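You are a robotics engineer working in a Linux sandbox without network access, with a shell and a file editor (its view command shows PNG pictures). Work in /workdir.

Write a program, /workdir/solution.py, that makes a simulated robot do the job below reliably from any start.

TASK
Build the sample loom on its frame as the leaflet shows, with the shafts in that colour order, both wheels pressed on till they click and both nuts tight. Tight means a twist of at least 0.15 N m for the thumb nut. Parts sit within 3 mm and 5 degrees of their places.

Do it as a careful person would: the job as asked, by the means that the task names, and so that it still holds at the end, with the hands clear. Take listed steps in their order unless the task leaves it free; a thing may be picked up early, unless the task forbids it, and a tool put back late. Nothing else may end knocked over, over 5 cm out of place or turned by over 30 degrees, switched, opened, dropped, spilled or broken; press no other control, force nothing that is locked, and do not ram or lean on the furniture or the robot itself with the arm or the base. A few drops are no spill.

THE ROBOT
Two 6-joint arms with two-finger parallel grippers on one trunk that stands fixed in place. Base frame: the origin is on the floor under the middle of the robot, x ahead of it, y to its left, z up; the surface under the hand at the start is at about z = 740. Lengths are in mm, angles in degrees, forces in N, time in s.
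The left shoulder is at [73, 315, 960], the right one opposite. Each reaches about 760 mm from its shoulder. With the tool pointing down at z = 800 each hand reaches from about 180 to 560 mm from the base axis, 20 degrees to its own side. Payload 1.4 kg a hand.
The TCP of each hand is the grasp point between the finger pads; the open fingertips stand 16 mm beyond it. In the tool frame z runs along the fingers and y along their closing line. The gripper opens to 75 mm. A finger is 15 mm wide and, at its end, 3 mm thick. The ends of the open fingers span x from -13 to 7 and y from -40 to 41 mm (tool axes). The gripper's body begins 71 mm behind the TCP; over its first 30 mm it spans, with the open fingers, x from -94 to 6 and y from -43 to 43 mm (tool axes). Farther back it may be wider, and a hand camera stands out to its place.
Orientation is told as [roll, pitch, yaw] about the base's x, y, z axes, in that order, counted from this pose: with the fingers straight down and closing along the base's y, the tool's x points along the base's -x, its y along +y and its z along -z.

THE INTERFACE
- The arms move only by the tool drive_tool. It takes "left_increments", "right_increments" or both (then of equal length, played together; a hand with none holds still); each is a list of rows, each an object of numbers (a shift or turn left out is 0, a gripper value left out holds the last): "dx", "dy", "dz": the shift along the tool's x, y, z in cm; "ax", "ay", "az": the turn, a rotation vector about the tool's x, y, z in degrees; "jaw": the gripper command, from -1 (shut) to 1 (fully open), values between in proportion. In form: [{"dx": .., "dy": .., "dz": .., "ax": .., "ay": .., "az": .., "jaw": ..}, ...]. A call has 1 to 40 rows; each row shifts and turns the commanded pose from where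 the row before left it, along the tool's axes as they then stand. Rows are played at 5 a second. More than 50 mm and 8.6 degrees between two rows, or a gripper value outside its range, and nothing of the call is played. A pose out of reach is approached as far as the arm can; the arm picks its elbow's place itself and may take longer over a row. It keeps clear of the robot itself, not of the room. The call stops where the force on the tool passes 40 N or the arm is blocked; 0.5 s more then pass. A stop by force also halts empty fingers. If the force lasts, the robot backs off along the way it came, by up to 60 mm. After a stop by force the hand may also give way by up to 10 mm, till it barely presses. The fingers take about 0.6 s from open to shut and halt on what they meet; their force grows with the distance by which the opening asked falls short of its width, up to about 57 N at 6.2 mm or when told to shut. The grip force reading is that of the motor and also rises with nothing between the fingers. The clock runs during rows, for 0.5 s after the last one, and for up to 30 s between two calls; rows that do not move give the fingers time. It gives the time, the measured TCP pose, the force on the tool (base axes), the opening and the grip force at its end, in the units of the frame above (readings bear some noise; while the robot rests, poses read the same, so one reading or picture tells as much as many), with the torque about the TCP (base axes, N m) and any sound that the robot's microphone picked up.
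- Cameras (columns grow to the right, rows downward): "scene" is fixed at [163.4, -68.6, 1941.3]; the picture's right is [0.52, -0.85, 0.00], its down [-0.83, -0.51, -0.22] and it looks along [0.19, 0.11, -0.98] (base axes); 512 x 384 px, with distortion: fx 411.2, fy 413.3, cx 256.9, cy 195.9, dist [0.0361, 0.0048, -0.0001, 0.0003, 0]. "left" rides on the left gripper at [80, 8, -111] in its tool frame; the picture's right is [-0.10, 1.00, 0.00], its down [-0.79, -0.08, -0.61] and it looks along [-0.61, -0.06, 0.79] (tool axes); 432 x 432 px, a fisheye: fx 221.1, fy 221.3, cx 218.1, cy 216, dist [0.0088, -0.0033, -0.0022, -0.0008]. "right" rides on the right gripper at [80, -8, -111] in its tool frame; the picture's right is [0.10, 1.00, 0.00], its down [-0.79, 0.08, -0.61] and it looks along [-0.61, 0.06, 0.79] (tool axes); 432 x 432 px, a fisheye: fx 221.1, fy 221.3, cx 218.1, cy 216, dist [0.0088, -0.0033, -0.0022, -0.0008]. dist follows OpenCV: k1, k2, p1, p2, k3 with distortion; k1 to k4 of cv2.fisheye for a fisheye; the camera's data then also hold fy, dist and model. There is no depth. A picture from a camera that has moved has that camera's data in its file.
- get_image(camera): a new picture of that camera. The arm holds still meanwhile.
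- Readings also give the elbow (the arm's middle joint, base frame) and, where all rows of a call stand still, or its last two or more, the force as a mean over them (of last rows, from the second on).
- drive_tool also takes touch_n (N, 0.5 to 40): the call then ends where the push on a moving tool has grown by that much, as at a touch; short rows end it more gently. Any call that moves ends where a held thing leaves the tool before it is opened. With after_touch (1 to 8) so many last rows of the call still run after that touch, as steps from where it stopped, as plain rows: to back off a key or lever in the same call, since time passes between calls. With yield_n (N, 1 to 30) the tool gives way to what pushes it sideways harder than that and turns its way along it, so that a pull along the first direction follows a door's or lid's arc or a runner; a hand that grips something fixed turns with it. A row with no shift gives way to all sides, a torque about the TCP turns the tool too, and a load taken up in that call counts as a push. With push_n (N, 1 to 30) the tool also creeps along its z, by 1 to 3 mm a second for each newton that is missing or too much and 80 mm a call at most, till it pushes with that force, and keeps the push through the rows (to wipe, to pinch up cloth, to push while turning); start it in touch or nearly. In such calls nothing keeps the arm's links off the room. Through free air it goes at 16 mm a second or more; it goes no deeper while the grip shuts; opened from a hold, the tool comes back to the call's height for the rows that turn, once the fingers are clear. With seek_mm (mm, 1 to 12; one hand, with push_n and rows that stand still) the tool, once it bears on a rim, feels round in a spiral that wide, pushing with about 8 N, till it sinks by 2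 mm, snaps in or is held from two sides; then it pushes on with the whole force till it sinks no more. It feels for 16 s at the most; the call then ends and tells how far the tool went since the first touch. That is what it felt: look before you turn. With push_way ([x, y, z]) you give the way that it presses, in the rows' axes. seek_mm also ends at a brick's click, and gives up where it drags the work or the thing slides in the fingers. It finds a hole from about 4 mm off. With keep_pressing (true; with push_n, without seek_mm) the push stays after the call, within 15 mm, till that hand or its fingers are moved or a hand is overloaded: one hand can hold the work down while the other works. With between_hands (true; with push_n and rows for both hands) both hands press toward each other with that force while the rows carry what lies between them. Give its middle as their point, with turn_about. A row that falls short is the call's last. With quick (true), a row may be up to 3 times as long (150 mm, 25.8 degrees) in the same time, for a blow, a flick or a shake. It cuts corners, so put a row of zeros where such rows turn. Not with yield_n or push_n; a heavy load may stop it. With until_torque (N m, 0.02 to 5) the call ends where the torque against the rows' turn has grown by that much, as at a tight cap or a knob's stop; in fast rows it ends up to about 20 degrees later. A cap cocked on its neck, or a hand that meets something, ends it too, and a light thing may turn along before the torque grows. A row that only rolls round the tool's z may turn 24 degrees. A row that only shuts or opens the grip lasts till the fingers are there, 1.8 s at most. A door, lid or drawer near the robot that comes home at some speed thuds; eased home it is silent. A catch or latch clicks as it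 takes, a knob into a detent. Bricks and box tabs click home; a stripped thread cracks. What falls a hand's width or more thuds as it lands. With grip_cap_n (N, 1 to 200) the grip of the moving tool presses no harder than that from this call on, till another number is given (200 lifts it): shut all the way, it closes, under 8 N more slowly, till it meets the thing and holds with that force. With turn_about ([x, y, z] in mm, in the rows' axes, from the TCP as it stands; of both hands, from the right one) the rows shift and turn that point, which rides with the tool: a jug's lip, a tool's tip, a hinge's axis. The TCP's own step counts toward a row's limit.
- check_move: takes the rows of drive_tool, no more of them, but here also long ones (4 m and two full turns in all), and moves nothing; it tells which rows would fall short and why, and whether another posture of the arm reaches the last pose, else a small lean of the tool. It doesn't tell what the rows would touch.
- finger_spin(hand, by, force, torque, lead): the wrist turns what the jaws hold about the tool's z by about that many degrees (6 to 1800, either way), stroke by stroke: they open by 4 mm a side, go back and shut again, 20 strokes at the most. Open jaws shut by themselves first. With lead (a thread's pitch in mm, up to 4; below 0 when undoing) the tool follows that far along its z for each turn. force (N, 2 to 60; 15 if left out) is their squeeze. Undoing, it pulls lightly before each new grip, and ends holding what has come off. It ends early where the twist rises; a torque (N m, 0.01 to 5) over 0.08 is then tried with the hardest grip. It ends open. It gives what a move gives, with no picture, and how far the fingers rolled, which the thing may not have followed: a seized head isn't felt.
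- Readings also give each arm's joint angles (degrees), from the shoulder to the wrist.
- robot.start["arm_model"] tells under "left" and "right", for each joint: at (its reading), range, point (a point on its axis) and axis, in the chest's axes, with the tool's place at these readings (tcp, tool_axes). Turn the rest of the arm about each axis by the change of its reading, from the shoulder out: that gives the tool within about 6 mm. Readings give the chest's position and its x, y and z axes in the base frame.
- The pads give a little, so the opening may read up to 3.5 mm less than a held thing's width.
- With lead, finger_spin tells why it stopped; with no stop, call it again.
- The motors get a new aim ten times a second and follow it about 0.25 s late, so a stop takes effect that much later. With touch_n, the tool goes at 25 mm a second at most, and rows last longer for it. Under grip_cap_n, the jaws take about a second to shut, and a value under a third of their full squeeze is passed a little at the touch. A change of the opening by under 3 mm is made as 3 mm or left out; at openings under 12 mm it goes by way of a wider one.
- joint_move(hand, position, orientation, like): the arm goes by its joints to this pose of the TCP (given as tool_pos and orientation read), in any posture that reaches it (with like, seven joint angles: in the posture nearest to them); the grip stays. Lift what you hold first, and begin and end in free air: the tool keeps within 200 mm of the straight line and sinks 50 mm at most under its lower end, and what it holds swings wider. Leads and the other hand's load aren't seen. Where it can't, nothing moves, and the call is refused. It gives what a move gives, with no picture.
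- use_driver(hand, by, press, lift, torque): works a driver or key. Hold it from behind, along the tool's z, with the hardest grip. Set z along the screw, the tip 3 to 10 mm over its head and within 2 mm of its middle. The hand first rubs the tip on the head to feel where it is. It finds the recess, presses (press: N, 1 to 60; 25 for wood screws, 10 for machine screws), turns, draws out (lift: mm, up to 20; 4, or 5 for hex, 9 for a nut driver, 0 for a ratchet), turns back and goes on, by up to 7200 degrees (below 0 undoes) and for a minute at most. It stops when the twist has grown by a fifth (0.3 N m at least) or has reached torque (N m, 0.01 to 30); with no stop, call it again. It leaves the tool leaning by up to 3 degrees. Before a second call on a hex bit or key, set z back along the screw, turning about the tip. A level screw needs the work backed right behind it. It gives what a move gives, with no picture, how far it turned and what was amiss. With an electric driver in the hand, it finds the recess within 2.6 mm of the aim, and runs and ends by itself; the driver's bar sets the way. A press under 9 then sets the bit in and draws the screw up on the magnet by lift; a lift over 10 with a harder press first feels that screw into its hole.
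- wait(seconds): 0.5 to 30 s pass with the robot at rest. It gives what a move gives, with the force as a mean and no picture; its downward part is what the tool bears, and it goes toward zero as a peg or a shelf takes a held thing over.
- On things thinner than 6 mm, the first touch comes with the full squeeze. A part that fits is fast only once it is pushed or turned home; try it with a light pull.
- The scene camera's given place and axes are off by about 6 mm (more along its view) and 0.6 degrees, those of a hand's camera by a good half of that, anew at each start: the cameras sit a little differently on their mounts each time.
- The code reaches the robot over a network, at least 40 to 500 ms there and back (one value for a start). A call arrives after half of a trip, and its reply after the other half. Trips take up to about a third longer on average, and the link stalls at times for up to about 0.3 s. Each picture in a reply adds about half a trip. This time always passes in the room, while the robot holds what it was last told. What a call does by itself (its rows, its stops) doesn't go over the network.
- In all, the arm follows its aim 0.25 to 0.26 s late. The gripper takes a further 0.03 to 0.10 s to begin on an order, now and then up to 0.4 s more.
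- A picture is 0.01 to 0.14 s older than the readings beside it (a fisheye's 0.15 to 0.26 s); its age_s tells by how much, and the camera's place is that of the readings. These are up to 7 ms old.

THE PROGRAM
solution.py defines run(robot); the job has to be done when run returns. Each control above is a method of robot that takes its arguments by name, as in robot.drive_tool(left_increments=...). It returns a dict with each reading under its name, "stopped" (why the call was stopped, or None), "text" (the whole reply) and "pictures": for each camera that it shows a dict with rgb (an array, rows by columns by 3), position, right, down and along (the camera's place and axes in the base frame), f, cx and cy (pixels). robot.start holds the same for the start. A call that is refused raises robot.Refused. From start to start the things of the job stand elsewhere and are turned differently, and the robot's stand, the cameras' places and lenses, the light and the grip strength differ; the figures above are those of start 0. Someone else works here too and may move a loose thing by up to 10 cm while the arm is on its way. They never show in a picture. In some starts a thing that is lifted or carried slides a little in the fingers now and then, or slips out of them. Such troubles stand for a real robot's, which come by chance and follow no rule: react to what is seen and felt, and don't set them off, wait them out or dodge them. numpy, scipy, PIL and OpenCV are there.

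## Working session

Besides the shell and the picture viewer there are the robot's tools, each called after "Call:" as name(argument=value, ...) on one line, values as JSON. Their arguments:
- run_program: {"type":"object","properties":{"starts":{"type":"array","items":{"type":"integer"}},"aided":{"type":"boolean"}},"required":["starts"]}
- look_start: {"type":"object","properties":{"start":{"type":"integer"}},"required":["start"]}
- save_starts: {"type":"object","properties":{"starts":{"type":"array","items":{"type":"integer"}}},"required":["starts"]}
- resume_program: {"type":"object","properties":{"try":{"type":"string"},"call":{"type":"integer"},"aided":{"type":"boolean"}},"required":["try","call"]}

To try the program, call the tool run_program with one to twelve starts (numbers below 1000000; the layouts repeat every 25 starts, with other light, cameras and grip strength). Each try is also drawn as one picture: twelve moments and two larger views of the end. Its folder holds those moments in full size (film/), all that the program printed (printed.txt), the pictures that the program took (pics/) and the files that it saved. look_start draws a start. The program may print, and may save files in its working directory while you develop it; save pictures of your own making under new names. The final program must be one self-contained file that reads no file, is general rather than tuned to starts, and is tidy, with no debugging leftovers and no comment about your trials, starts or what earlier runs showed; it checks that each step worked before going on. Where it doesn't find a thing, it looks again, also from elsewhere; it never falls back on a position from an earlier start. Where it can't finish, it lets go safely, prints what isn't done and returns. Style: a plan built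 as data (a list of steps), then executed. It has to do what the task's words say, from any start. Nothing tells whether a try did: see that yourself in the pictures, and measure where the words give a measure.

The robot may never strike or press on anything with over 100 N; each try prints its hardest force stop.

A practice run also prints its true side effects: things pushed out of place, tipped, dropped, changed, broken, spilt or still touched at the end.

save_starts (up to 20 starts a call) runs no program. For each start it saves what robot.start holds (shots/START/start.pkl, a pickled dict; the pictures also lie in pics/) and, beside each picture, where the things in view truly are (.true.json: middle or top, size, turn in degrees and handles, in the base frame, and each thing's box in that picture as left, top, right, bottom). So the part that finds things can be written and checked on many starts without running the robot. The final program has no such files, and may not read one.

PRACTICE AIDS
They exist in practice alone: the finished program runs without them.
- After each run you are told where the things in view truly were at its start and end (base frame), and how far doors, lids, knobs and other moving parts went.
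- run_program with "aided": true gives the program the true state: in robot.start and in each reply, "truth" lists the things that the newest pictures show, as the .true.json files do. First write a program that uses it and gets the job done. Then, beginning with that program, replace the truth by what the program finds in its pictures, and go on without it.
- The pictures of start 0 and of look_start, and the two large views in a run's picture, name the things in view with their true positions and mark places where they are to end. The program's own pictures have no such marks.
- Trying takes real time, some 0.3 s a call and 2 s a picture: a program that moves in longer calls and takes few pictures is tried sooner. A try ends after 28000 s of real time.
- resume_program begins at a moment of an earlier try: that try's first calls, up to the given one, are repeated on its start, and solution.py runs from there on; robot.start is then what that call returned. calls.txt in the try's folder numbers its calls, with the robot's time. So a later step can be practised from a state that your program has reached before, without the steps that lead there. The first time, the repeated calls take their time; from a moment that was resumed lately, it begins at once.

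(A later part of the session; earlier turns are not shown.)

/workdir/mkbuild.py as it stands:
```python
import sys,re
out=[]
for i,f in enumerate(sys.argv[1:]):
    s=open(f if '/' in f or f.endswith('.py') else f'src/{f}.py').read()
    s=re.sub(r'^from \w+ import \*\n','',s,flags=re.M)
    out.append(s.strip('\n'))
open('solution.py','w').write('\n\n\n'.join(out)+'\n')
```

```bash
cd /workdir && ls && wc -l src/*.py && cat mk.sh lg.sh d6.py devrun.py
```

```text
a1.py
a2.py
a3.py
a4.py
ba.pkl
ba.py
cam.py
d1.py
d2.py
d3.py
d4.py
d5.py
d6.py
dev.py
devrun.py
dims.json
dims2.json
e1.py
e2.py
ec.py
fit.pkl
fitdims.py
lg.sh
mk.sh
mkbuild.py
ortho.py
ov.py
pics
plot.py
pm.py
reach.py
rep.py
runs
sfm.py
sheet.py
shots
solution.py
src
start0
t1.py
t10.py
t11.py
t2.py
t3.py
t4.py
t5.py
t6.py
t7.py
t8.py
t9.py
v
zoom.py
zoom2.py
  120 src/arm.py
  159 src/belief.py
  252 src/bench.py
  273 src/build.py
   55 src/geo.py
   54 src/grasps.py
   89 src/hand.py
   55 src/kin.py
   95 src/kit.py
  192 src/plan.py
   59 src/search.py
  124 src/shapes.py
   32 src/steps.py
  117 src/track.py
  129 src/vis.py
 1805 total
python3 mkbuild.py geo kin shapes vis kit belief track hand search arm grasps plan bench steps build "$@"
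# compact logs: lg.sh run [from call]
for d in runs/$1*; do echo "## $d"; grep -v -e '^ *~*^*$' -e '^ *[~^]\+[~^ ]*$' -e '^    [a-z]' -e ' survey [0-9]' $d/log.txt | awk -v c=${2:-0} '!($1 ~ /^[0-9]+$/) || $1>=c' | sed -e 's/  */ /g' -e 's/\[ /[/g' -e 's/File "solution.py", line//' | cut -c1-${3:-170}; done
def run(robot):
    b=Dev(robot);s=int(os.getcwd().split('start')[-1])
    words={25:['beam'],55:['post','shaft','top'],75:['beater','reed'],103:['roller','beam']}[s]
    try:
        b.survey();b.checkpoint('survey')
        log(*[(n,(inv(b.fixtures[f].place)@b.parts[n].place)[:3,3].round().tolist()) for n,f in (('castle top','tray'),('left nut','rack'),('right nut','rack')) if b.parts[n] in b.scene])
        for st in PLAN:
            if any(w in st.part for w in words): b.carry_out(st);b.checkpoint(st.part)
    except Exception:
        log(traceback.format_exc())
import pickle,os,time,traceback
np.set_printoptions(precision=1,suppress=True,linewidth=200)
class Counted:
    def __init__(self,robot): self.robot=robot;self.n=0;self.start=robot.start;self.Refused=robot.Refused;self.t=0
    def __getattr__(self,k):
        f=getattr(self.robot,k)
        def g(**a):
            self.n+=1;r=f(**a);self.t=r.get('time_s',self.t)
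            for line in r['text'].split('\n'):
                if any(w in line.lower() for w in ('sound','heard','click','thud','crack','short')): log('   >>',k,line[:200])
            if r.get('stopped'): log('   >> stopped',k,r['stopped'])
            return r
        return g
LOGF=open('log.txt','a',buffering=1) if os.path.basename(os.getcwd())!='workdir' else open('/tmp/log.txt','w')
def log(*a): print(*[np.array2string(x,separator=' ').replace('\n','') if isinstance(x,np.ndarray) else (f'{x:.2f}' if isinstance(x,float) else x) for x in a],file=LOGF)
def state_of(b):
    M=b.belief.members;ix=lambda t:None if t is None else M.index(t)
    return dict(belief=b.belief.save(),parents=[ix(getattr(m,'parent',None)) for m in M],scene=[ix(t) for t in b.scene],
      arms={h:dict({k:getattr(a,k) for k in ('q','play_state','opening','command','trim','lens','reply')},load=ix(a.load),grasp=a.grasp and tuple(a.grasp)) for h,a in b.arms.items()})
def restore(b,s):
    M=b.belief.members;b.belief.restore(s['belief']);b.scene=[M[i] for i in s['scene']]
    for m,p in zip(M,s['parents']):
        if hasattr(m,'parent'): m.parent=None if p is None else M[p]
    for h,a in b.arms.items():
        d=dict(s['arms'][h]);d['load']=None if d['load'] is None else M[d['load']];d['grasp']=d['grasp'] and Grasp(*d['grasp']);a.__dict__.update(d)
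def overlay(p,s=2):
    im=cv2.resize(np.ascontiguousarray(p.rgb[:,:,::-1]),None,fx=s,fy=s,interpolation=cv2.INTER_CUBIC)
    m=cv2.resize((p.room>0).astype(np.uint8),None,fx=s,fy=s,interpolation=cv2.INTER_NEAREST)
    cv2.drawContours(im,cv2.findContours(m,cv2.RETR_LIST,cv2.CHAIN_APPROX_NONE)[0],-1,(255,255,0),1)
    for k,(e,w,d) in enumerate(p.fits[:1]+p.fits[1:][-1:]):
        for q,ww in zip(e['pixel']+e['normal']*d[:,None],w):
            x,y=np.round((q+0.5)*s-0.5).astype(int);im[y:y+1+k,x:x+1+k]=((0,255,0) if k else (255,255,0)) if ww>0.4 else (255,0,255)
    return np.ascontiguousarray(im[:int(320*s)][::-1,::-1])
class Dev(Builder):
    def __init__(self,robot):
        self.R=Counted(robot);super().__init__(self.R);self.t0=time.time();os.makedirs('o',exist_ok=True)
    def snap(self,*arms):
        P=super().snap(*arms)
        pickle.dump((state_of(self),[a.hand for a in arms]),open(f'o/{self.R.n:04d}.pkl','wb'))
        return P
    def note(self,tag,*w):
        head=f'{self.R.n:4d} {self.R.t:5.0f}s {tag}'
        if tag in('look','found','survey'):
            cv2.imwrite(f'o/{self.R.n:04d}.jpg',np.hstack([overlay(p) for p in w[1]]),[cv2.IMWRITE_JPEG_QUALITY,88])
            if tag=='look': log(head,w[0].kind,len(w[1]),'share',float(w[2][0]),'seen',int(w[2][2]),'WIDE'*w[2][3])
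            elif tag=='found': log(head,w[0].kind,float(w[1][0].share),w[0].place[:3,3],rotvec(w[0].place[:3,:3])/DEG)
            else: log(head,int(w[0].seen),float(w[0].share))
        elif tag=='chain': log(head,*[f'{h.arm.hand} c={h.cost:.1f} p={h.grasp.tool[:3,3].round()} z={h.grasp.tool[:3,2].round(1)} y={h.grasp.tool[:3,1].round(1)} |' for h in w[0]])
        else: log(head,*w)
    def checkpoint(self,name):
        pickle.dump(state_of(self),open(f'cp_{self.R.n}.pkl','wb'));log(f'=== {name} call {self.R.n} t {self.R.t:.0f} real {time.time()-self.t0:.0f}')
    def resume(self,run,call):
        restore(self,pickle.load(open(f'/workdir/runs/{run}/cp_{call}.pkl','rb')));self.R.n=call
STEP={s.part:s for s in PLAN}
def closeups(b,arm,point,toward,n,spreadv=0.6,near=45,seed=0,roomy=14):
    """camera poses close to a point"""
    rng=np.random.default_rng(seed);bodies=b.bodies();other=balls_of(arm.other);found=[]
    for _ in range(9000):
        t=unit(np.array(toward)+spreadv*rng.normal(size=3));sight=rot(X*rng.uniform(15,42)*DEG)@rot(Y*rng.uniform(-25,25)*DEG)@Z
        turn=Rotation.align_vectors([t,rng.normal(size=3)],[sight,X],[1e6,1])[0].as_matrix();d=rng.uniform(near,near+90)
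        tool=pose(point-t*d,turn)@inv(arm.camera.value);q,m=arm.solve(tool)
        if m>5:
            B=balls_of(arm,q)
            if clearance(B,bodies)>roomy and gap_between(B,other)>25:
                dist=cast([(x.shape,x.place) for x in b.scene if x.parent is not arm],pose(point-t*d),t[None])[0][0]
                if dist>d-16: found.append((d,t,tool))
        if len(found)>150: break
    out=[]
    while found and len(out)<n:
        k=min(range(len(found)),key=lambda i:found[i][0]+(40*np.arccos(min(1,found[i][1]@unit(np.array(toward)))) if not out else 120*max(0,0.9-min(np.linalg.norm(found[i][1]-o[1]) for o in out))))
        out.append(found.pop(k))
    return out
def inspect(b,hand,name,point,toward,n,**k):
    arm=b.arms[hand]
    for d,t,tool in closeups(b,arm,point,toward,n,**k):
        try: b.move(arm,tool)
        except Trouble as e: log(e);continue
        p,=b.snap(arm);f=b.orient(arm,p);b.note('survey',f,[p]);log('   ',name,float(d),t)
```

```bash
cd /workdir && cat src/geo.py src/kin.py src/shapes.py src/kit.py
```

```text
import cv2
import numpy as np
from scipy.spatial.transform import Rotation

# ---------------------------------------------------------------- rigid poses (mm, radians inside)
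DEG = np.pi / 180
X, Y, Z = np.eye(3)
POINTING_DOWN = np.diag([-1.0, 1.0, -1.0])


def rot(vector):
    return cv2.Rodrigues(np.asarray(vector, float))[0]


def rotvec(matrix):
    return Rotation.from_matrix(matrix).as_rotvec()


def pose(position=(0, 0, 0), turn=None):
    out = np.eye(4)
    out[:3, 3] = position
    if turn is not None:
        out[:3, :3] = turn
    return out


def yawed(x, y, z, degrees=0.0):
    return pose((x, y, z), rot(Z * degrees * DEG))


def inv(t):
    return pose(-t[:3, :3].T @ t[:3, 3], t[:3, :3].T)


def apply(t, points):
    return np.asarray(points, float) @ t[:3, :3].T + t[:3, 3]


def nudged(t, twist):
    """The pose t, shifted and turned along its own axes."""
    return t @ pose(twist[:3], rot(twist[3:]))


def offset(a, b):
    """The twist that nudges pose a onto pose b."""
    d = inv(a) @ b
    return np.r_[d[:3, 3], rotvec(d[:3, :3])]


def shifted(t, shift):
    return pose(shift) @ t


def unit(v):
    return v / (np.linalg.norm(v, axis=-1, keepdims=True) + 1e-12)
from geo import *

# ---------------------------------------------------------------- the arms' kinematics
SIDE = {"left": -1, "right": 1}
JOINT_MIN = np.array([-148, -88, 2, -88, 2, -118]) * DEG
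JOINT_MAX = np.array([173, 118, 175, 88, 178, 118]) * DEG
SHOULDER_OUT, UPPER_ARM, FOREARM, WRIST = 20.0, 264.0, (245.0, 60.0), 74.0
FLANGE_TO_TOOL = pose((166.3, 0, -44), [[0, 0, 1], [0, 1, 0], [-1, 0, 0]])
TOOL_TO_FLANGE = inv(FLANGE_TO_TOOL)


def arm_base(hand):
    return np.array([60.0, -300.0 * SIDE[hand], 960.0])


def link_poses(hand, q):
    """The pose of each link, at its joint, and last that of the tool."""
    s = SIDE[hand]
    steps = [(arm_base(hand), Z * s * q[0]), (X * SHOULDER_OUT, Y * q[1]), (Z * UPPER_ARM, Y * (q[2] - np.pi / 2)),
             (X * FOREARM[0] + Z * FOREARM[1], Y * q[3]), (X * WRIST, Z * s * (np.pi / 2 - q[4])), (X * 0, X * s * q[5])]
    links = [np.eye(4)]
    for position, turn in steps:
        links.append(links[-1] @ pose(position, rot(turn)))
    return links[1:] + [links[-1] @ FLANGE_TO_TOOL]


def forward(hand, q):
    return link_poses(hand, q)[-1]


def jacobian(hand, q):
    """The tool's shift and turn, in base axes, for each joint."""
    *links, tool = link_poses(hand, q)
    s = SIDE[hand]
    axes = np.array([link[:3, :3] @ a for link, a in zip(links, (Z * s, Y, Y, Y, -Z * s, X * s))])
    return np.c_[np.cross(axes, tool[:3, 3] - np.array([link[:3, 3] for link in links])), axes].T


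def inverse(hand, tool, offsets):
    """Joint angles for tool poses, and the margin (degrees) left to the limits of joints that read less by the offsets."""
    s = SIDE[hand]
    flange = tool @ TOOL_TO_FLANGE
    x, y, z = np.moveaxis(flange[..., :3, 3] - arm_base(hand), -1, 0)
    heading = np.arctan2(y, x)
    cos, sin = np.cos(heading)[..., None], np.sin(heading)[..., None]
    ahead, across = cos * flange[..., 0, :] + sin * flange[..., 1, :], cos * flange[..., 1, :] - sin * flange[..., 0, :]
    pitch, swing = np.arctan2(-flange[..., 2, 0], ahead[..., 0]), np.arcsin(np.clip(across[..., 0], -1, 1))
    roll = np.arctan2(-across[..., 2], across[..., 1])
    out, up = np.hypot(x, y) - SHOULDER_OUT - WRIST * np.cos(pitch), z + WRIST * np.sin(pitch)
    span, fore = np.hypot(out, up), np.hypot(*FOREARM)
    bend = np.arccos(np.clip((span ** 2 - UPPER_ARM ** 2 - fore ** 2) / (2 * UPPER_ARM * fore), -1, 1))
    shoulder = np.arctan2(out, up) - np.arctan2(fore * np.sin(bend), UPPER_ARM + fore * np.cos(bend))
    elbow = bend + np.arctan2(FOREARM[1], FOREARM[0])
    q = np.stack([s * heading, shoulder, elbow, pitch + np.pi / 2 - shoulder - elbow, np.pi / 2 - s * swing, s * roll], -1)
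    return q, np.minimum(np.minimum(q - offsets - JOINT_MIN, JOINT_MAX + offsets - q).min(-1) / DEG, (UPPER_ARM + fore - span) / 2)
from geo import *

# ---------------------------------------------------------------- solids made of boxes and cylinders
# How each material looks when it faces up: log brightness, red over green, and yellow over blue.
LOOKS = {
    "table": (4.44, -0.05, 0.17), "wood": (5.05, 0.19, 0.32), "tray": (4.74, 0.17, 0.28), "peg": (5.22, 0.1, 0.21),
    "dark": (4.45, 0.27, 0.29), "cloth": (5.4, 0.05, 0.09), "steel": (5.04, 0.06, 0.12), "black": (4.25, 0.09, 0.12),
    "brass": (4.8, 0.25, 0.72), "hole": (4.07, 0.34, 0.52), "red": (4.7, 0.72, 0.39), "yellow": (5.1, 0.2, 0.65),
    "green": (4.68, -0.34, 0.18), "blue": (4.58, -0.18, -0.22), "wires": (4.85, 0.1, 0.19)}
MATERIALS = list(LOOKS)


def box(material, x, y, z):
    return MATERIALS.index(material), -1, np.sort(np.array([x, y, z], float), 1).T


def rod(material, axis, centre, radius, span):
    """A cylinder along an axis; centre gives the two other coordinates."""
    limits = [(c - radius, c + radius) for c in centre]
    limits.insert(axis, span)
    return MATERIALS.index(material), axis, np.sort(np.array(limits, float), 1).T


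def both(half):
    return -half, half


class Shape:
    def __init__(self, solids, spacing=5.0):
        self.material = np.array([s[0] for s in solids])
        self.axis = np.array([s[1] for s in solids])
        self.lo = np.array([s[2][0] for s in solids])
        self.hi = np.array([s[2][1] for s in solids])
        self.spacing = spacing
        self.edges = self._fixed_edges()
        self.bounds = np.array([self.lo.min(0), self.hi.max(0)])
        skin = self.points(self.outline(np.array([900.0, 1, 1])))
        self.skin = skin[np.unique(np.round(skin / 7), axis=0, return_index=True)[1]]

    def _along(self, length):
        n = max(1, int(round(length / self.spacing)), 2 if length > 5 else 1)
        return (np.arange(n) + 0.5) / n

    def _material_at(self, points):
        u = (points[:, None] - self.lo) / (self.hi - self.lo) * 2 - 1
        inside = (np.abs(u) < 1).all(2)
        across = np.arange(3) != self.axis[:, None]
        inside &= (self.axis < 0) | ((u * u * across).sum(2) < 1)
        return np.where(inside.any(1), self.material[inside.argmax(1)], -1)

    def _fixed_edges(self):
        """Samples (solid, place within its box, tangent) of the edges that show on the surface."""
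        rows = []
        for k, (axis, size) in enumerate(zip(self.axis, self.hi - self.lo)):
            for a in range(3) if axis < 0 else [axis]:
                ea, eb, ec = np.roll(np.eye(3), -a, 0)
                if axis < 0:
                    rows += [np.r_[k, s * ea + i * eb + j * ec, ea, eb]
                             for s in self._along(size[a]) for i in (0, 1) for j in (0, 1) if size[a] > 2.5]
                    continue
                n = max(10, int(np.pi * (size @ eb) / self.spacing * 1.3))
                for angle in np.arange(n) * 2 * np.pi / n:
                    out = np.cos(angle) * eb + np.sin(angle) * ec
                    rows += [np.r_[k, end * ea + (eb + ec + out) / 2, np.cross(ea, out), out] for end in (0, 1)]
        rows = np.array(rows)
        points = self.points(rows)
        u, v = rows[:, 7:10] * 0.08, np.cross(rows[:, 4:7], rows[:, 7:10]) * 0.08
        a, b, c, d = (self._material_at(points + i * u + j * v) for i, j in ((1, 1), (1, -1), (-1, -1), (-1, 1)))
        keep = ~((a == b) & (c == d) | (a == d) & (b == c)) & (np.min([a, b, c, d], 0) < 0)
        _, first = np.unique(np.round(points[keep] / 0.7), axis=0, return_index=True)
        return rows[keep][np.sort(first), :7]

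    def points(self, rows):
        k = rows[:, 0].astype(int)
        return self.lo[k] + rows[:, 1:4] * (self.hi[k] - self.lo[k])

    def outline(self, eye):
        """Edge samples as seen from a point: the fixed ones and the cylinders' flanks."""
        rows = [self.edges]
        for k in np.flatnonzero((self.axis >= 0) & (self.material != MATERIALS.index("hole"))):
            size, ea = self.hi[k] - self.lo[k], np.eye(3)[self.axis[k]]
            to_eye = (eye - (self.lo[k] + self.hi[k]) / 2) * (1 - ea)
            ratio = size[self.axis[k] - 1] / 2 / (np.linalg.norm(to_eye) + 1e-9)
            if ratio < 0.9:
                s = self._along(size @ ea)[:, None]
                for side in both(np.sqrt(1 - ratio ** 2)):
                    out = ratio * unit(to_eye) + side * np.cross(ea, unit(to_eye))
                    rows.append(np.c_[np.full(len(s), k), s * ea + (1 - ea + out) / 2, np.tile(ea, (len(s), 1))])
        return np.vstack(rows)

    def distance(self, points):
        """From each point to the surface (below 0 inside)."""
        d = np.abs(points[:, None] - (self.lo + self.hi) / 2) - (self.hi - self.lo) / 2
        for k in np.flatnonzero(self.axis >= 0):
            across, radius = np.arange(3) != self.axis[k], (self.hi[k] - self.lo[k])[self.axis[k] - 1] / 2
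            d[:, k, across] = np.c_[np.linalg.norm(d[:, k, across] + radius, axis=1) - radius, np.full(len(d), -1e3)]
        return (np.linalg.norm(np.maximum(d, 0), axis=2) + np.minimum(d.max(2), 0)).min(1)

    def cast(self, eye, rays):
        """The rays that hit, and for each its distance, material and surface normal."""
        recip = 1 / np.where(np.abs(rays) < 1e-9, 1e-9, rays)
        a, b = (self.lo.min(0) - eye) * recip, (self.hi.max(0) - eye) * recip
        some = np.flatnonzero(np.maximum(np.minimum(a, b).max(1), 0) < np.maximum(a, b).min(1))
        rays, recip = rays[some], recip[some].T[:, :, None].astype(np.float32)
        a = (self.lo - eye).T[:, None].astype(np.float32) * recip
        b = (self.hi - eye).T[:, None].astype(np.float32) * recip
        enter, leave = np.minimum(a, b), np.maximum(a, b)
        for k in np.flatnonzero(self.axis >= 0):
            across = np.arange(3) != self.axis[k]
            d, o = rays[:, across], (eye - (self.lo[k] + self.hi[k]) / 2)[across]
            dd, od = (d * d).sum(1) + 1e-12, d @ o
            square = od * od - dd * (o @ o - ((self.hi[k] - self.lo[k])[across][0] / 2) ** 2)
            half = np.where(square > 0, np.sqrt(np.abs(square)), -1.0)
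            enter[across, :, k], leave[across, :, k] = (-od - half) / dd, (-od + half) / dd
        near = enter.max(0)
        near[(near > leave.min(0)) | (near < 0)] = np.inf
        k = near.argmin(1)
        hit = np.flatnonzero(np.isfinite(near[np.arange(len(k)), k]))
        k, rays = k[hit], rays[hit]
        distance, face = near[hit, k], enter[:, hit, k].argmax(0)
        normal = -np.eye(3)[face] * np.sign(rays)
        radial = (eye + rays * distance[:, None] - (self.lo[k] + self.hi[k]) / 2) * (np.arange(3) != self.axis[k, None])
        flank = (self.axis[k] >= 0) & (face != self.axis[k])
        return some[hit], distance, self.material[k], np.where(flank[:, None], unit(radial), normal)
from shapes import *

# ---------------------------------------------------------------- the kit (x to the back of the loom, y to its left)
RAIL_TOP, CORNER_TOP, AXLE_HEIGHT, SIDE_Y = 75.2, 100.3, 58.0, 113.0
ROLLER_X, BEAM_X = {"front": -112.0, "back": 108.0}, {"front": -149.0, "back": 149.0}
POST_X, ARM_X = 18.0, -70.0
POST_HEIGHT, ARM_HEIGHT, TENON = 145.0, 95.0, 24.0
GROOVES = {"red": -27.0, "yellow": -9.0, "green": 9.0, "blue": 27.0}
KNOBS = {"red": 66.0, "yellow": 22.0, "green": -22.0, "blue": -66.0}


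def gaps_left(span, cuts):
    """The pieces of a span that remain between the cuts."""
    return np.reshape(sorted([*span, *np.ravel(cuts)]), (-1, 2))


def frame_solids():
    mortises = [ARM_X + np.array(both(7.5)), POST_X + np.array(both(25.5))]
    slots = [x + np.array(both(6.5)) for x in ROLLER_X.values()]
    solids = [box("wood", x, both(101), (4, 25)) for x in ((-89.8, -30.2), (40.5, 100))]
    for s in both(1):
        y, z = (s * 101, s * 125), (52, RAIL_TOP)
        solids += [box("wood", both(160), y, (4, 52))] + [box("wood", x, y, z) for x in gaps_left(both(160), mortises + slots)]
        for x in mortises:
            solids += [box("wood", x, s * wall, z) for wall in gaps_left((101, 125), (108.5, 117.5))]
            solids += [box("hole", x, (s * 108.5, s * 117.5), (52, RAIL_TOP - 0.1))]
        for e in both(1):
            solids += [box("wood", (e * 138, e * 160), y, (RAIL_TOP, CORNER_TOP)),
                       rod("peg", 2, (e * BEAM_X["back"], s * SIDE_Y), 3.8, (CORNER_TOP, CORNER_TOP + 14))]
    return solids


def tray_floor(x, y):
    return ([box("tray", x, y, (0, 8))] + [box("tray", rim, y, (8, 12)) for rim in ((x[0], x[0] + 6), (x[1] - 6, x[1]))]
            + [box("tray", x, rim, (8, 12)) for rim in ((y[0], y[0] + 6), (y[1] - 6, y[1]))])


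def tray_solids():
    cradles = gaps_left((-135.5, -35.5), (-122, -108, -62, -48))
    return (tray_floor((-146.3, 238.3), both(150)) + [box("tray", x, (s * 105, s * 121), (8, 30)) for x in cradles for s in both(1)]
            + [box("tray", (131, 226), (s * 87, s * 99), (8, 18)) for s in both(1)])


def rack_solids():
    combs = [box("tray", (-17, 185), (s * 80, s * 100), (8, 38)) for s in both(1)]
    return tray_floor((-27, 303), (-167.3, 123.4)) + combs + [box("tray", (213, 279), (-95, 106), (8, 35.3))]


def grooved(material, half, height, grooves, tenon):
    ribs = gaps_left(both(half), [x + np.array(both(4.5)) for x in grooves])
    return ([box(material, both(half), (-4, 12), (0, height)), box(material, both(tenon), both(4), (-TENON, 0))]
            + [box(material, x, (-12, -4), (0, height)) for x in ribs])


def sash(material, height):
    return ([box(material, both(4), both(108), z) for z in ((0, 13), (height - 13, height))]
            + [box(material, both(4), (s * 96, s * 108), (13, height - 13)) for s in both(1)]
            + [box("wires", both(0.3), both(96), (13, height - 13))])


def holes(y, radius, height):
    return [rod("hole", 2, (0, at), radius, (-0.1, height + 0.1)) for at in both(y)]


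def kit_shapes():
    solids = {
        "frame": frame_solids(), "tray": tray_solids(), "rack": rack_solids(),
        "roller": [rod("cloth", 1, (0, 0), 15.3, both(87)), rod("wood", 1, (0, 0), 13.7, both(100.3)),
                   rod("steel", 1, (0, 0), 5.7, (-126.5, 127)), rod("steel", 1, (0, 0), 4.6, (-140, -126.5))],
        "wheel": [rod("black", 1, (0, 0), 23.6, both(9)), rod("hole", 1, (0, 0), 4.8, both(9.1))],
        "beam": [box("wood", both(11), both(125), (0, 18))] + holes(SIDE_Y, 4.4, 18),
        "post": grooved("wood", 44, POST_HEIGHT, GROOVES.values(), 25) + [rod("steel", 2, (0, 0), 2.8, (POST_HEIGHT, 168.5))],
        "top": [box("wood", (s * 38, s * 51), both(128), (0, 12)) for s in both(1)]
        + [box("wood", both(38), (s * 89, s * 128), (0, 12)) for s in both(1)] + holes(SIDE_Y, 3.8, 12),
        "nut": [rod("brass", 2, (0, 0), 14, (0, 16)), rod("hole", 2, (0, 0), 3.6, (-0.1, 16.1))],
        "arm": grooved("dark", 13, ARM_HEIGHT, [0], 7) + [rod("peg", 2, (0, 4), 3.3, (ARM_HEIGHT, 107.5))],
        "reed": sash("black", 93),
        "cap": [box("dark", both(12), both(128), (0, 18)), box("dark", both(6.8), both(38), (18, 34))] + holes(117, 4.1, 18)}
    for colour, y in KNOBS.items():
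        solids[colour] = sash(colour, 100) + [box(colour, both(4), (y - 8, y + 8), (100, 164)),
                                              box(colour, both(6.3), (y - 12, y + 12), (164, 188))]
    return {kind: Shape(parts) for kind, parts in solids.items()}


# How the kit is packed: each part's kind, its holder and its pose there.
PACKING = {
    "front roller": ("roller", "tray", yawed(-115, 0, 27)), "back roller": ("roller", "tray", yawed(-55, 0, 27)),
    "front beam": ("beam", "tray", yawed(0, 0, 8)), "back beam": ("beam", "tray", yawed(52, 0, 8)),
    "beater cap": ("cap", "tray", yawed(105, 0, 8)), "castle top": ("top", "tray", yawed(178, 0, 18)),
    "reed": ("reed", "rack", yawed(0, 0, 12)),
    **{colour + " shaft": (colour, "rack", yawed(42 * (i + 1), 0, 12)) for i, colour in enumerate(GROOVES)},
    "left post": ("post", "rack", yawed(246, 88, 36)), "right post": ("post", "rack", yawed(246, -77, 36, 180)),
    "left beater arm": ("arm", "rack", yawed(246, 33, 36)), "right beater arm": ("arm", "rack", yawed(246, -22, 36, 180)),
    "front wheel": ("wheel", "rack", yawed(21, -140, 32)), "back wheel": ("wheel", "rack", yawed(101, -140, 32)),
    "left nut": ("nut", "rack", yawed(183, -140, 8)), "right nut": ("nut", "rack", yawed(282, -137, 8))}
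```

```bash
cd /workdir && cat src/vis.py src/belief.py src/track.py
```

```text
from shapes import *

# ---------------------------------------------------------------- pictures and edge matching
TABLE_Z = 740.0
LOOK, SHADING = np.array(list(LOOKS.values())), np.array([0.5, -0.08, -0.12])
TO_LIGHT_AND_HUE = np.array([[0.35, 0.45, 0.2], [1, -1, 0], [0.35, 0.35, -0.7]])
FUZZY = [MATERIALS.index(m) for m in ("steel", "brass", "wires")]


class Picture:
    """A hand camera's fisheye picture. Points and rays are in the camera's axes."""

    def __init__(self, data, hidden=None):
        self.rgb, self.fits = np.asarray(data["rgb"]), []
        self.focal = np.array([data["f"], data["fy"]])
        self.centre = np.array([data["cx"], data["cy"]])
        self.angles = np.linspace(0, 1.6, 801)
        self.radii = self.angles * (1 + sum(k * self.angles ** (2 * i + 2) for i, k in enumerate(data["dist"])))
        self.smooth = cv2.GaussianBlur(self.rgb.astype(np.float32), (0, 0), 0.6)
        self.coarse = (np.log(cv2.GaussianBlur(self.smooth, (0, 0), 0.9) + 12) @ TO_LIGHT_AND_HUE.T).astype(np.float32)
        rows, cols = self.rgb.shape[:2]
        free = np.hypot(*np.meshgrid(np.arange(cols) - data["cx"], np.arange(rows) - data["cy"])) < 0.545 * cols
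        free[[0, -1]] = free[:, [0, -1]] = False
        if hidden is not None:
            free &= ~hidden(self)
        self.room = cv2.distanceTransform(free.astype(np.uint8), cv2.DIST_L2, 3)

    def project(self, points):
        across = np.hypot(points[..., 0], points[..., 1]) + 1e-9
        radius = np.interp(np.arctan2(across, points[..., 2]), self.angles, self.radii)
        return points[..., :2] * (radius / across)[..., None] * self.focal + self.centre

    def rays(self, pixels):
        flat = (pixels - self.centre) / self.focal
        angle = np.interp(np.linalg.norm(flat, axis=-1), self.radii, self.angles)[..., None]
        return np.concatenate([unit(flat) * np.sin(angle), np.cos(angle)], -1)

    @staticmethod
    def sample(image, pixels):
        pixels = pixels.astype(np.float32)
        return cv2.remap(image, pixels[..., 0], pixels[..., 1], cv2.INTER_LINEAR)

    def clearance(self, pixels):
        """How far pixels lie from the rim of the picture and from the hand itself."""
        col, row = np.clip(np.round(pixels).astype(int), 0, np.array(self.room.shape[::-1]) - 1).T
        return self.room[row, col].T


def cast(bodies, camera, rays):
    """What the rays meet: distance, body number (-1 for the table), material and normal."""
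    rays = rays @ camera[:3, :3].T
    distance = np.minimum((camera[2, 3] - TABLE_Z + 15) / np.maximum(-rays[:, 2], 1e-6), 5000)
    who, material, normal = np.full(len(rays), -1), np.zeros(len(rays), int), np.tile(Z, (len(rays), 1))
    for number, (shape, place) in enumerate(bodies):
        hit, d, m, n = shape.cast(apply(inv(place), camera[:3, 3]), rays @ place[:3, :3])
        nearer = d < distance[hit]
        hit = hit[nearer]
        distance[hit], who[hit], material[hit], normal[hit] = d[nearer], number, m[nearer], n[nearer] @ place[:3, :3].T
    return distance, who, material, normal


def visible_edges(picture, camera, bodies, wanted, gap=2.5, clip=True):
    """Edge samples of the wanted bodies that should show cleanly, with the colour step expected across each."""
    found = []
    for number in wanted:
        shape, place = bodies[number]
        local = inv(camera) @ place
        rows = shape.outline(inv(local)[:3, 3])
        points = apply(local, shape.points(rows))
        pixels = picture.project(points)
        tangent = picture.project(points + 0.5 * rows[:, 4:7] @ local[:3, :3].T) - pixels
        keep = ((picture.clearance(pixels) > 3) | (not clip)) & (points[:, 2] > 20) & (np.linalg.norm(tangent, axis=1) > 0.08)
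        cells = np.c_[pixels[keep] // gap, np.round(unit(tangent[keep])), np.linalg.norm(points[keep], axis=1) // 6]
        keep = np.flatnonzero(keep)[np.unique(cells, axis=0, return_index=True)[1]]
        found.append((np.full(len(keep), number), rows[keep], shape.points(rows[keep]), pixels[keep],
                      unit(tangent[keep])[:, ::-1] * (1, -1), np.linalg.norm(points[keep], axis=1)))
    names = "body", "row", "point", "pixel", "normal", "range"
    edges = {name: np.concatenate([f[i] for f in found]) for i, name in enumerate(names)}

    def beside(px):
        spots = edges["pixel"] + np.array(both(px))[:, None, None] * edges["normal"]
        return [a.reshape(2, len(edges["body"]), *a.shape[1:]) for a in cast(bodies, camera, picture.rays(spots).reshape(-1, 3))]

    distance, who = beside(0.05)[:2]
    keep = ((who == edges["body"]) & (np.abs(distance - edges["range"]) < 2.5)).any(0) & (distance.min(0) > edges["range"] - 3)
    edges = {name: values[keep] for name, values in edges.items()}
    (distance, who, material, normal), (_, who_far, material_far, normal_far) = beside(0.5), beside(2.2)
    clean = ((who == who_far) & (material == material_far) & ((normal * normal_far).sum(2) > 0.6)).all(0)
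    look = LOOK[material] + SHADING * (normal_far[..., 2:] - 1)
    edges.update(step=look[1] - look[0], look=look.swapaxes(0, 1), who=who.T, material=material.T)
    edges["vague"] = np.isin(material, FUZZY).any(0) | (distance.max(0) > 900)
    distinct = (material[0] != material[1]) | ((normal[0] * normal[1]).sum(1) < 0.5) | (np.abs(distance[0] - distance[1]) > 8)
    keep = clean & distinct
    return {name: values[keep] for name, values in edges.items()}


def unshaded(difference):
    """A difference in look, less the change of hue that comes with more or less light."""
    return difference + difference[..., :1] * (0, 0.13, 0.18)


def edge_candidates(picture, edges, reach, count=4):
    """Colour steps across each edge sample: their offsets (px) and how well each suits the expected step."""
    offsets = np.arange(-reach - 2, reach + 2.1, 0.5)
    normal = edges["normal"][:, None]
    line = edges["pixel"][:, None] + offsets[:, None] * normal
    colour = sum(picture.sample(picture.smooth, line + s * normal[..., ::-1] * (1, -1)) for s in (-1.2, 0, 1.2)) / 3
    slope = np.linalg.norm(colour[:, 2:] - colour[:, :-2], axis=2)[:, 2:-2]
    look = np.log(colour + 12) @ TO_LIGHT_AND_HUE.T
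    step = look[:, 8:] - look[:, :-8]
    before, here, after = slope[:, :-2], slope[:, 1:-1], slope[:, 2:]
    expected = edges["step"][:, None]
    spread = np.array([0.35, 0.07, 0.08]) + np.array([0.15, 0.2, 0.2]) * np.abs(expected) + 0.15 * edges["vague"][:, None, None]
    misfit = ((unshaded(step - expected) / spread) ** 2).sum(2)
    strength = (step * step * (1, 3, 3)).sum(2)
    suits = strength / (strength + 0.15 ** 2) * (1 + misfit / 6) ** -3
    suits *= (here > before) & (here >= after) & (here > 2.0) & (picture.clearance(line[:, 4:-4]) > 2)
    exact = offsets[4:-4] + 0.25 * (before - after) / np.minimum(before - 2 * here + after, -1e-6)
    best = np.argsort(-suits, 1)[:, :count]
    return np.take_along_axis(exact, best, 1), np.take_along_axis(suits, best, 1)


def edge_rows(picture, local, edges, pick):
    """How far (px) edge samples move across themselves with a nudge of their body."""
    points, normal = edges["point"][pick], edges["normal"][pick]
    seen = apply(local, points)
    pixels = picture.project(seen)
    gradient = np.stack([((picture.project(seen + 0.1 * axis) - pixels) * normal).sum(1) * 10 for axis in local[:3, :3].T], 1)
    return np.c_[gradient, np.cross(points, gradient)]
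from kin import *
from vis import *
from kit import *

# ---------------------------------------------------------------- where things are, and how well that is known
def spread(shift, turn):
    """Standard deviations of a twist, from mm and degrees."""
    return np.r_[np.broadcast_to(shift, 3), np.broadcast_to(turn, 3) * DEG]


def adjoint(t):
    out = np.kron(np.eye(2), t[:3, :3])
    out[:3, 3:] = np.cross(t[:3, 3], t[:3, :3].T).T
    return out


class Belief:
    """One Gaussian over the errors of both arms and the poses of all things."""

    def __init__(self):
        self.cov = np.zeros((0, 0))
        self.members = []

    def enrol(self, member, sigma):
        start = len(self.cov)
        self.cov = np.pad(self.cov, (0, len(sigma)))
        slot = slice(start, len(self.cov))
        self.cov[slot, slot] = np.diag(sigma ** 2)
        self.members.append(member)
        return slot

    def correct(self, step):
        for member in self.members:
            member.correct(step[member.slot])

    def learn(self, gain, information):
        cov = self.cov - gain @ (np.eye(len(information)) - np.linalg.inv(information)) @ gain.T
        self.cov = (cov + cov.T) / 2

    def save(self):
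        return self.cov.copy(), [member.value.copy() for member in self.members]

    def restore(self, saved):
        self.cov = saved[0].copy()
        for member, value in zip(self.members, saved[1]):
            member.value = value.copy()

    def fade(self, slot, kept, sigma):
        self.cov[slot] *= kept
        self.cov[:, slot] *= kept
        self.cov[slot, slot] += np.diag(sigma ** 2)


class Thing:
    """A rigid thing whose pose (value) is counted from a parent: a fixture, an arm, or None for the room."""

    def __init__(self, belief, kind, shape, parent, place, sigma):
        self.belief, self.kind, self.shape, self.parent, self.value = belief, kind, shape, parent, place
        self.slot = belief.enrol(self, sigma)

    @property
    def place(self):
        return self.value if self.parent is None else self.parent.place @ self.value

    def correct(self, step):
        self.value = nudged(self.value, step)

    def sensitivity(self):
        """The thing's twist, in its own axes, for each error in the belief."""
        out = np.zeros((6, len(self.belief.cov))) if self.parent is None else adjoint(inv(self.value)) @ self.parent.sensitivity()
        out[:, self.slot] += np.eye(6)
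        return out

    def relative_to(self, other):
        local = inv(other.place) @ self.place
        return local, self.sensitivity() - adjoint(inv(local)) @ other.sensitivity()

    def put(self, parent, place, sigma, axes=np.eye(4)):
        self.parent, self.value = parent, place
        self.belief.fade(self.slot, 0, np.zeros(6))
        self.loosen(sigma, axes)

    def loosen(self, sigma, axes=np.eye(4)):
        """Add doubt; sigma holds for the given axes on the thing."""
        root = adjoint(axes) * sigma
        self.belief.cov[self.slot, self.slot] += root @ root.T


class ArmModel:
    """An arm's true tool pose: the read joint angles plus fixed offsets, sag under load, backlash and a drifting slack."""
    USUAL = np.array([[0] * 6, [0, 0.05, 0.045, 0.26, 0.42, 0], [-0.1, 0, 0, 0, -0.07, 0], [0] * 6]) * DEG
    DOUBT = np.array([[0.6, 0.8, 0.8, 1.2, 2.0, 5.0], [0.01, 0.025, 0.04, 0.12, 0.25, 0.1],
                      [0.05, 0.01, 0.01, 0.03, 0.05, 0.04], [0.07, 0.06, 0.07, 0.14, 0.15, 0.15]]) * DEG
    MASSES = np.array([(0, 0, 0, 0), (1.3, 0, 0, 132), (0.95, 130, 0, 55), (0.45, 60, 0, 30), (0.35, 20, 0, 0), (0.75, 75, 0, -10)])

    def __init__(self, belief, hand):
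        self.belief, self.hand, self.value = belief, hand, self.USUAL.ravel()
        self.slot = belief.enrol(self, self.DOUBT.ravel())
        self.q, self.play_state, self.opening, self.cached = np.zeros(6), np.zeros(6), 75.0, (None, None)
        s = SIDE[hand]
        axes = np.array([[0.0975 * s, 0.9953, 0], [-0.787, 0.077 * s, -0.6122], [-0.6093, 0.0597 * s, 0.7907]])
        mount = pose((80.3, -7.85 * s, -110.2), Rotation.from_matrix(axes.T).as_matrix())
        self.camera = Thing(belief, "camera", None, self, mount, spread((2.5, 2.5, 5.5), 0.4))

    def correct(self, step):
        self.value = self.value + step

    def take_reading(self, reply):
        """Joint angles, sharpened by the tool pose that is read with them."""
        hand, q = self.hand, np.delete(reply[self.hand + "_joint angles"], 2) * DEG
        turn = Rotation.from_euler("xyz", reply[hand + "_orientation"], degrees=True).as_matrix() @ POINTING_DOWN
        tool, weight = forward(hand, q), 1 / spread(0.1, 0.04)
        error = np.r_[reply[hand + "_tool_pos"] - tool[:3, 3], rotvec(turn @ tool[:3, :3].T)]
        system = np.vstack([jacobian(hand, q) * weight[:, None], np.eye(6) / (0.04 * DEG)])
        q = q + np.linalg.lstsq(system, np.r_[error * weight, np.zeros(6)], rcond=None)[0]
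        self.slacken(np.exp(-np.linalg.norm(q - self.q) / (25 * DEG)))
        self.play_state = np.clip(self.play_state + (q - self.q) / (0.11 * DEG), -1, 1)
        self.q, self.opening = q, reply[hand + "_gripper_width"]

    def slacken(self, kept):
        self.value = self.value * np.repeat([1, 1, 1, kept], 6)
        self.belief.fade(slice(self.slot.stop - 6, self.slot.stop), kept, self.DOUBT[3] * np.sqrt(1 - kept ** 2))

    def doubt(self, times):
        self.belief.fade(slice(self.slot.stop - 6, self.slot.stop), 1.0, self.DOUBT[3] * times)

    def burden(self, q):
        """The torque (N m) of the arm's own weight on each joint."""
        links, s = np.array(link_poses(self.hand, q)[:6]), SIDE[self.hand]
        axes = np.einsum("nij,nj->ni", links[:, :3, :3], [Z * s, Y, Y, Y, -Z * s, X * s])
        levers = (np.einsum("nij,nj->ni", links[:, :3, :3], self.MASSES[:, 1:]) + links[:, :3, 3]) - links[:, None, :3, 3]
        moments = (np.triu(np.tile(self.MASSES[:, 0], (6, 1)))[..., None] * levers).sum(1) * 9.81e-3
        return moments[:, 0] * axes[:, 1] - moments[:, 1] * axes[:, 0]

    def error_terms(self, q):
        return np.c_[np.eye(6), np.diag(self.burden(q)), np.diag(self.play_state), np.eye(6)]

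    @property
    def joints(self):
        """The true joint angles."""
        key = self.q.tobytes(), self.value.tobytes()
        if self.cached[0] != key:
            self.cached = key, self.q + self.error_terms(self.q) @ self.value
        return self.cached[1]

    @property
    def place(self):
        return forward(self.hand, self.joints)

    def sensitivity(self):
        out = np.zeros((6, len(self.belief.cov)))
        out[:, self.slot] = np.kron(np.eye(2), self.place[:3, :3].T) @ jacobian(self.hand, self.joints) @ self.error_terms(self.q)
        return out

    def solve(self, tool):
        return inverse(self.hand, tool, self.value[:6])

    def reading_at(self, joints):
        return joints - self.error_terms(joints) @ self.value
from belief import *
import collections

# ---------------------------------------------------------------- correcting the belief from a picture
EDGE_SIGMA, NO_MATCH, SAMPLES_PER_FACT = 0.45, 0.03, 5.0
PICTURE_NOISE = spread(0.12, 0.05)


def soft_match(offsets, suits, now, sigma):
    """The pull (px) of nearby colour steps on each edge sample, and how far it is to be trusted."""
    error = offsets - now[:, None]
    weight = suits * np.exp(-0.5 * (error / sigma[:, None]) ** 2)
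    total = weight.sum(1)
    return (weight * error).sum(1) / (total + 1e-9), total / (total + NO_MATCH)


def match_score(offsets, suits, now, sigma):
    return np.log1p((suits * np.exp(-0.5 * ((offsets - now[:, None]) / sigma) ** 2)).sum(1) / (3 * NO_MATCH)).sum()


def settle(rows, base, offsets, suits, z, width):
    """Anneal the unit Gaussian z so that the edges, shifted by base + rows z, lie on colour steps."""
    for k in range(int(np.log(max(width.max(), 1) / EDGE_SIGMA) / 0.35) + 3):
        sigma = np.hypot(EDGE_SIGMA, width * 0.7 ** k)
        pull, trust = soft_match(offsets, suits, base + rows @ z, sigma)
        weight = trust / sigma ** 2 / SAMPLES_PER_FACT
        information = np.eye(len(z)) + rows.T @ (rows * weight[:, None])
        z = z + np.linalg.solve(information, 1.3 * rows.T @ (weight * pull) - z)
    score = match_score(offsets, suits, base + rows @ z, 0.7) / SAMPLES_PER_FACT - z @ z / 2
    return score, z, information, trust


def promising(rows, base, offsets, suits, reach, rng, count=3):
    """Likely values of z, bred from random draws that are scored against the colour steps."""
    some = rng.permutation(len(rows))[:350]
    grid = np.arange(-reach - 4, reach + 4.1, 0.5)
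    draws = rng.normal(size=(2500, rows.shape[1]))
    for sigma, scatter in ((2.5, 0.35), (1.8, 0.2), (1.3, 0.1), (1.0, 0)):
        bumps = suits[some, :, None] * np.exp(-0.5 * ((grid - offsets[some, :, None]) / sigma) ** 2)
        table = np.log1p(bumps.sum(1) / (3 * NO_MATCH))
        cells = np.clip((base[some] + draws @ rows[some].T - grid[0]) * 2 + 0.5, 0, len(grid) - 1).astype(int)
        score = table[np.arange(len(some)), cells].sum(1) * len(rows) / len(some) / SAMPLES_PER_FACT - (draws ** 2).sum(1) / 4
        best = draws[np.argsort(-score)[:40]]
        draws = np.vstack([best, np.repeat(best, 25, 0) + scatter * rng.normal(size=(1000, rows.shape[1]))])
    picked = [best[0]]
    for z in best:
        if len(picked) < count and min(np.abs(rows @ (z - other)).mean() for other in picked) > 1.0:
            picked.append(z)
    return picked


def edge_biases(picture, edges):
    """Shifts (px) that many edges may share: the outlines of a material look swollen, or light bleeds into dark."""
    own = edges["who"] == edges["body"][:, None]
    outward = (own[:, 0] * 1.0 - own[:, 1]) * np.hypot(0.15, 0.22 * picture.focal[0] / edges["range"])
    material = np.where(own[:, 0], *edges["material"].T)
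    return np.c_[outward[:, None] * (material[:, None] == np.unique(material)), 0.15 * np.tanh(3 * edges["step"][:, 0])]


def linearised(belief, picture, camera, scene, wanted):
    """The wanted things' edges, their shifts (px) for each error in the belief and for a unit Gaussian z, and the errors for z."""
    edges = visible_edges(picture, camera.place, [(t.shape, t.place) for t in scene], [scene.index(t) for t in wanted])
    gradient, links = np.zeros((len(edges["body"]), 6 * len(wanted))), []
    for i, thing in enumerate(wanted):
        local, link = thing.relative_to(camera)
        pick = edges["body"] == scene.index(thing)
        gradient[pick, 6 * i:6 * i + 6] = edge_rows(picture, local, edges, pick)
        links.append(link)
    links = np.vstack(links)
    root = np.linalg.cholesky(links @ belief.cov @ links.T + np.diag(np.tile(PICTURE_NOISE, len(wanted)) ** 2))
    biases = edge_biases(picture, edges)
    gain = np.pad(np.linalg.solve(root, links @ belief.cov).T, ((0, 0), (0, biases.shape[1])))
    return edges, gradient @ links, np.c_[gradient @ root, biases], gain


def boldness(edges):
    """How surely each edge sample should show."""
    strength = (edges["step"] ** 2 * (1, 3, 3)).sum(1)
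    return np.maximum(strength / (strength + 0.35 ** 2), 0.15)


Fit = collections.namedtuple("Fit", "seen share score")


def track(belief, picture, camera, scene, wanted, need=0.4):
    """Fit the wanted things to a picture; the belief is kept as it was if less than need of their edges are found."""
    saved, done, rng = belief.save(), np.zeros(len(belief.cov)), np.random.default_rng(0)
    for attempt in range(4):
        edges, shifts, rows, gain = linearised(belief, picture, camera, scene, wanted)
        if len(rows) < 8:
            belief.restore(saved)
            return Fit(0, 0.0, 0.0)
        base = -shifts @ done
        if attempt == 0:
            width = np.linalg.norm(rows, axis=1)
            reach = int(np.clip(3 * np.percentile(width, 85), 4, 26))
            offsets, suits = edge_candidates(picture, edges, reach, 3 + reach // 6)
            starts = [(np.zeros(rows.shape[1]), np.minimum(width, 4))]
            if reach > 4:
                starts += [(z, np.minimum(width, 1.5)) for z in promising(rows, base, offsets, suits, reach, rng)]
        else:
            offsets, suits = edge_candidates(picture, edges, 5, 3)
            z = np.linalg.solve(np.eye(rows.shape[1]) + 4 * rows.T @ rows, -4 * rows.T @ base)
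            starts = [(z, np.full(len(rows), min(1.2, 0.4 * moved)))]
        score, z, information, trust = max((settle(rows, base, offsets, suits, *start) for start in starts), key=lambda fit: fit[0])
        belief.correct(gain @ z - done)
        done, moved = gain @ z, np.percentile(np.abs(base + rows @ z), 90)
        if moved < 1.5:
            break
    found = np.clip(NO_MATCH * trust / (1 - trust) / 0.2, 0, 1)
    fit = Fit(boldness(edges).sum(), np.average(found, weights=boldness(edges)), score)
    if fit.share < need:
        belief.restore(saved)
    else:
        belief.learn(gain, information)
    picture.fits.append((edges, found, base + rows @ z))
    return fit
```

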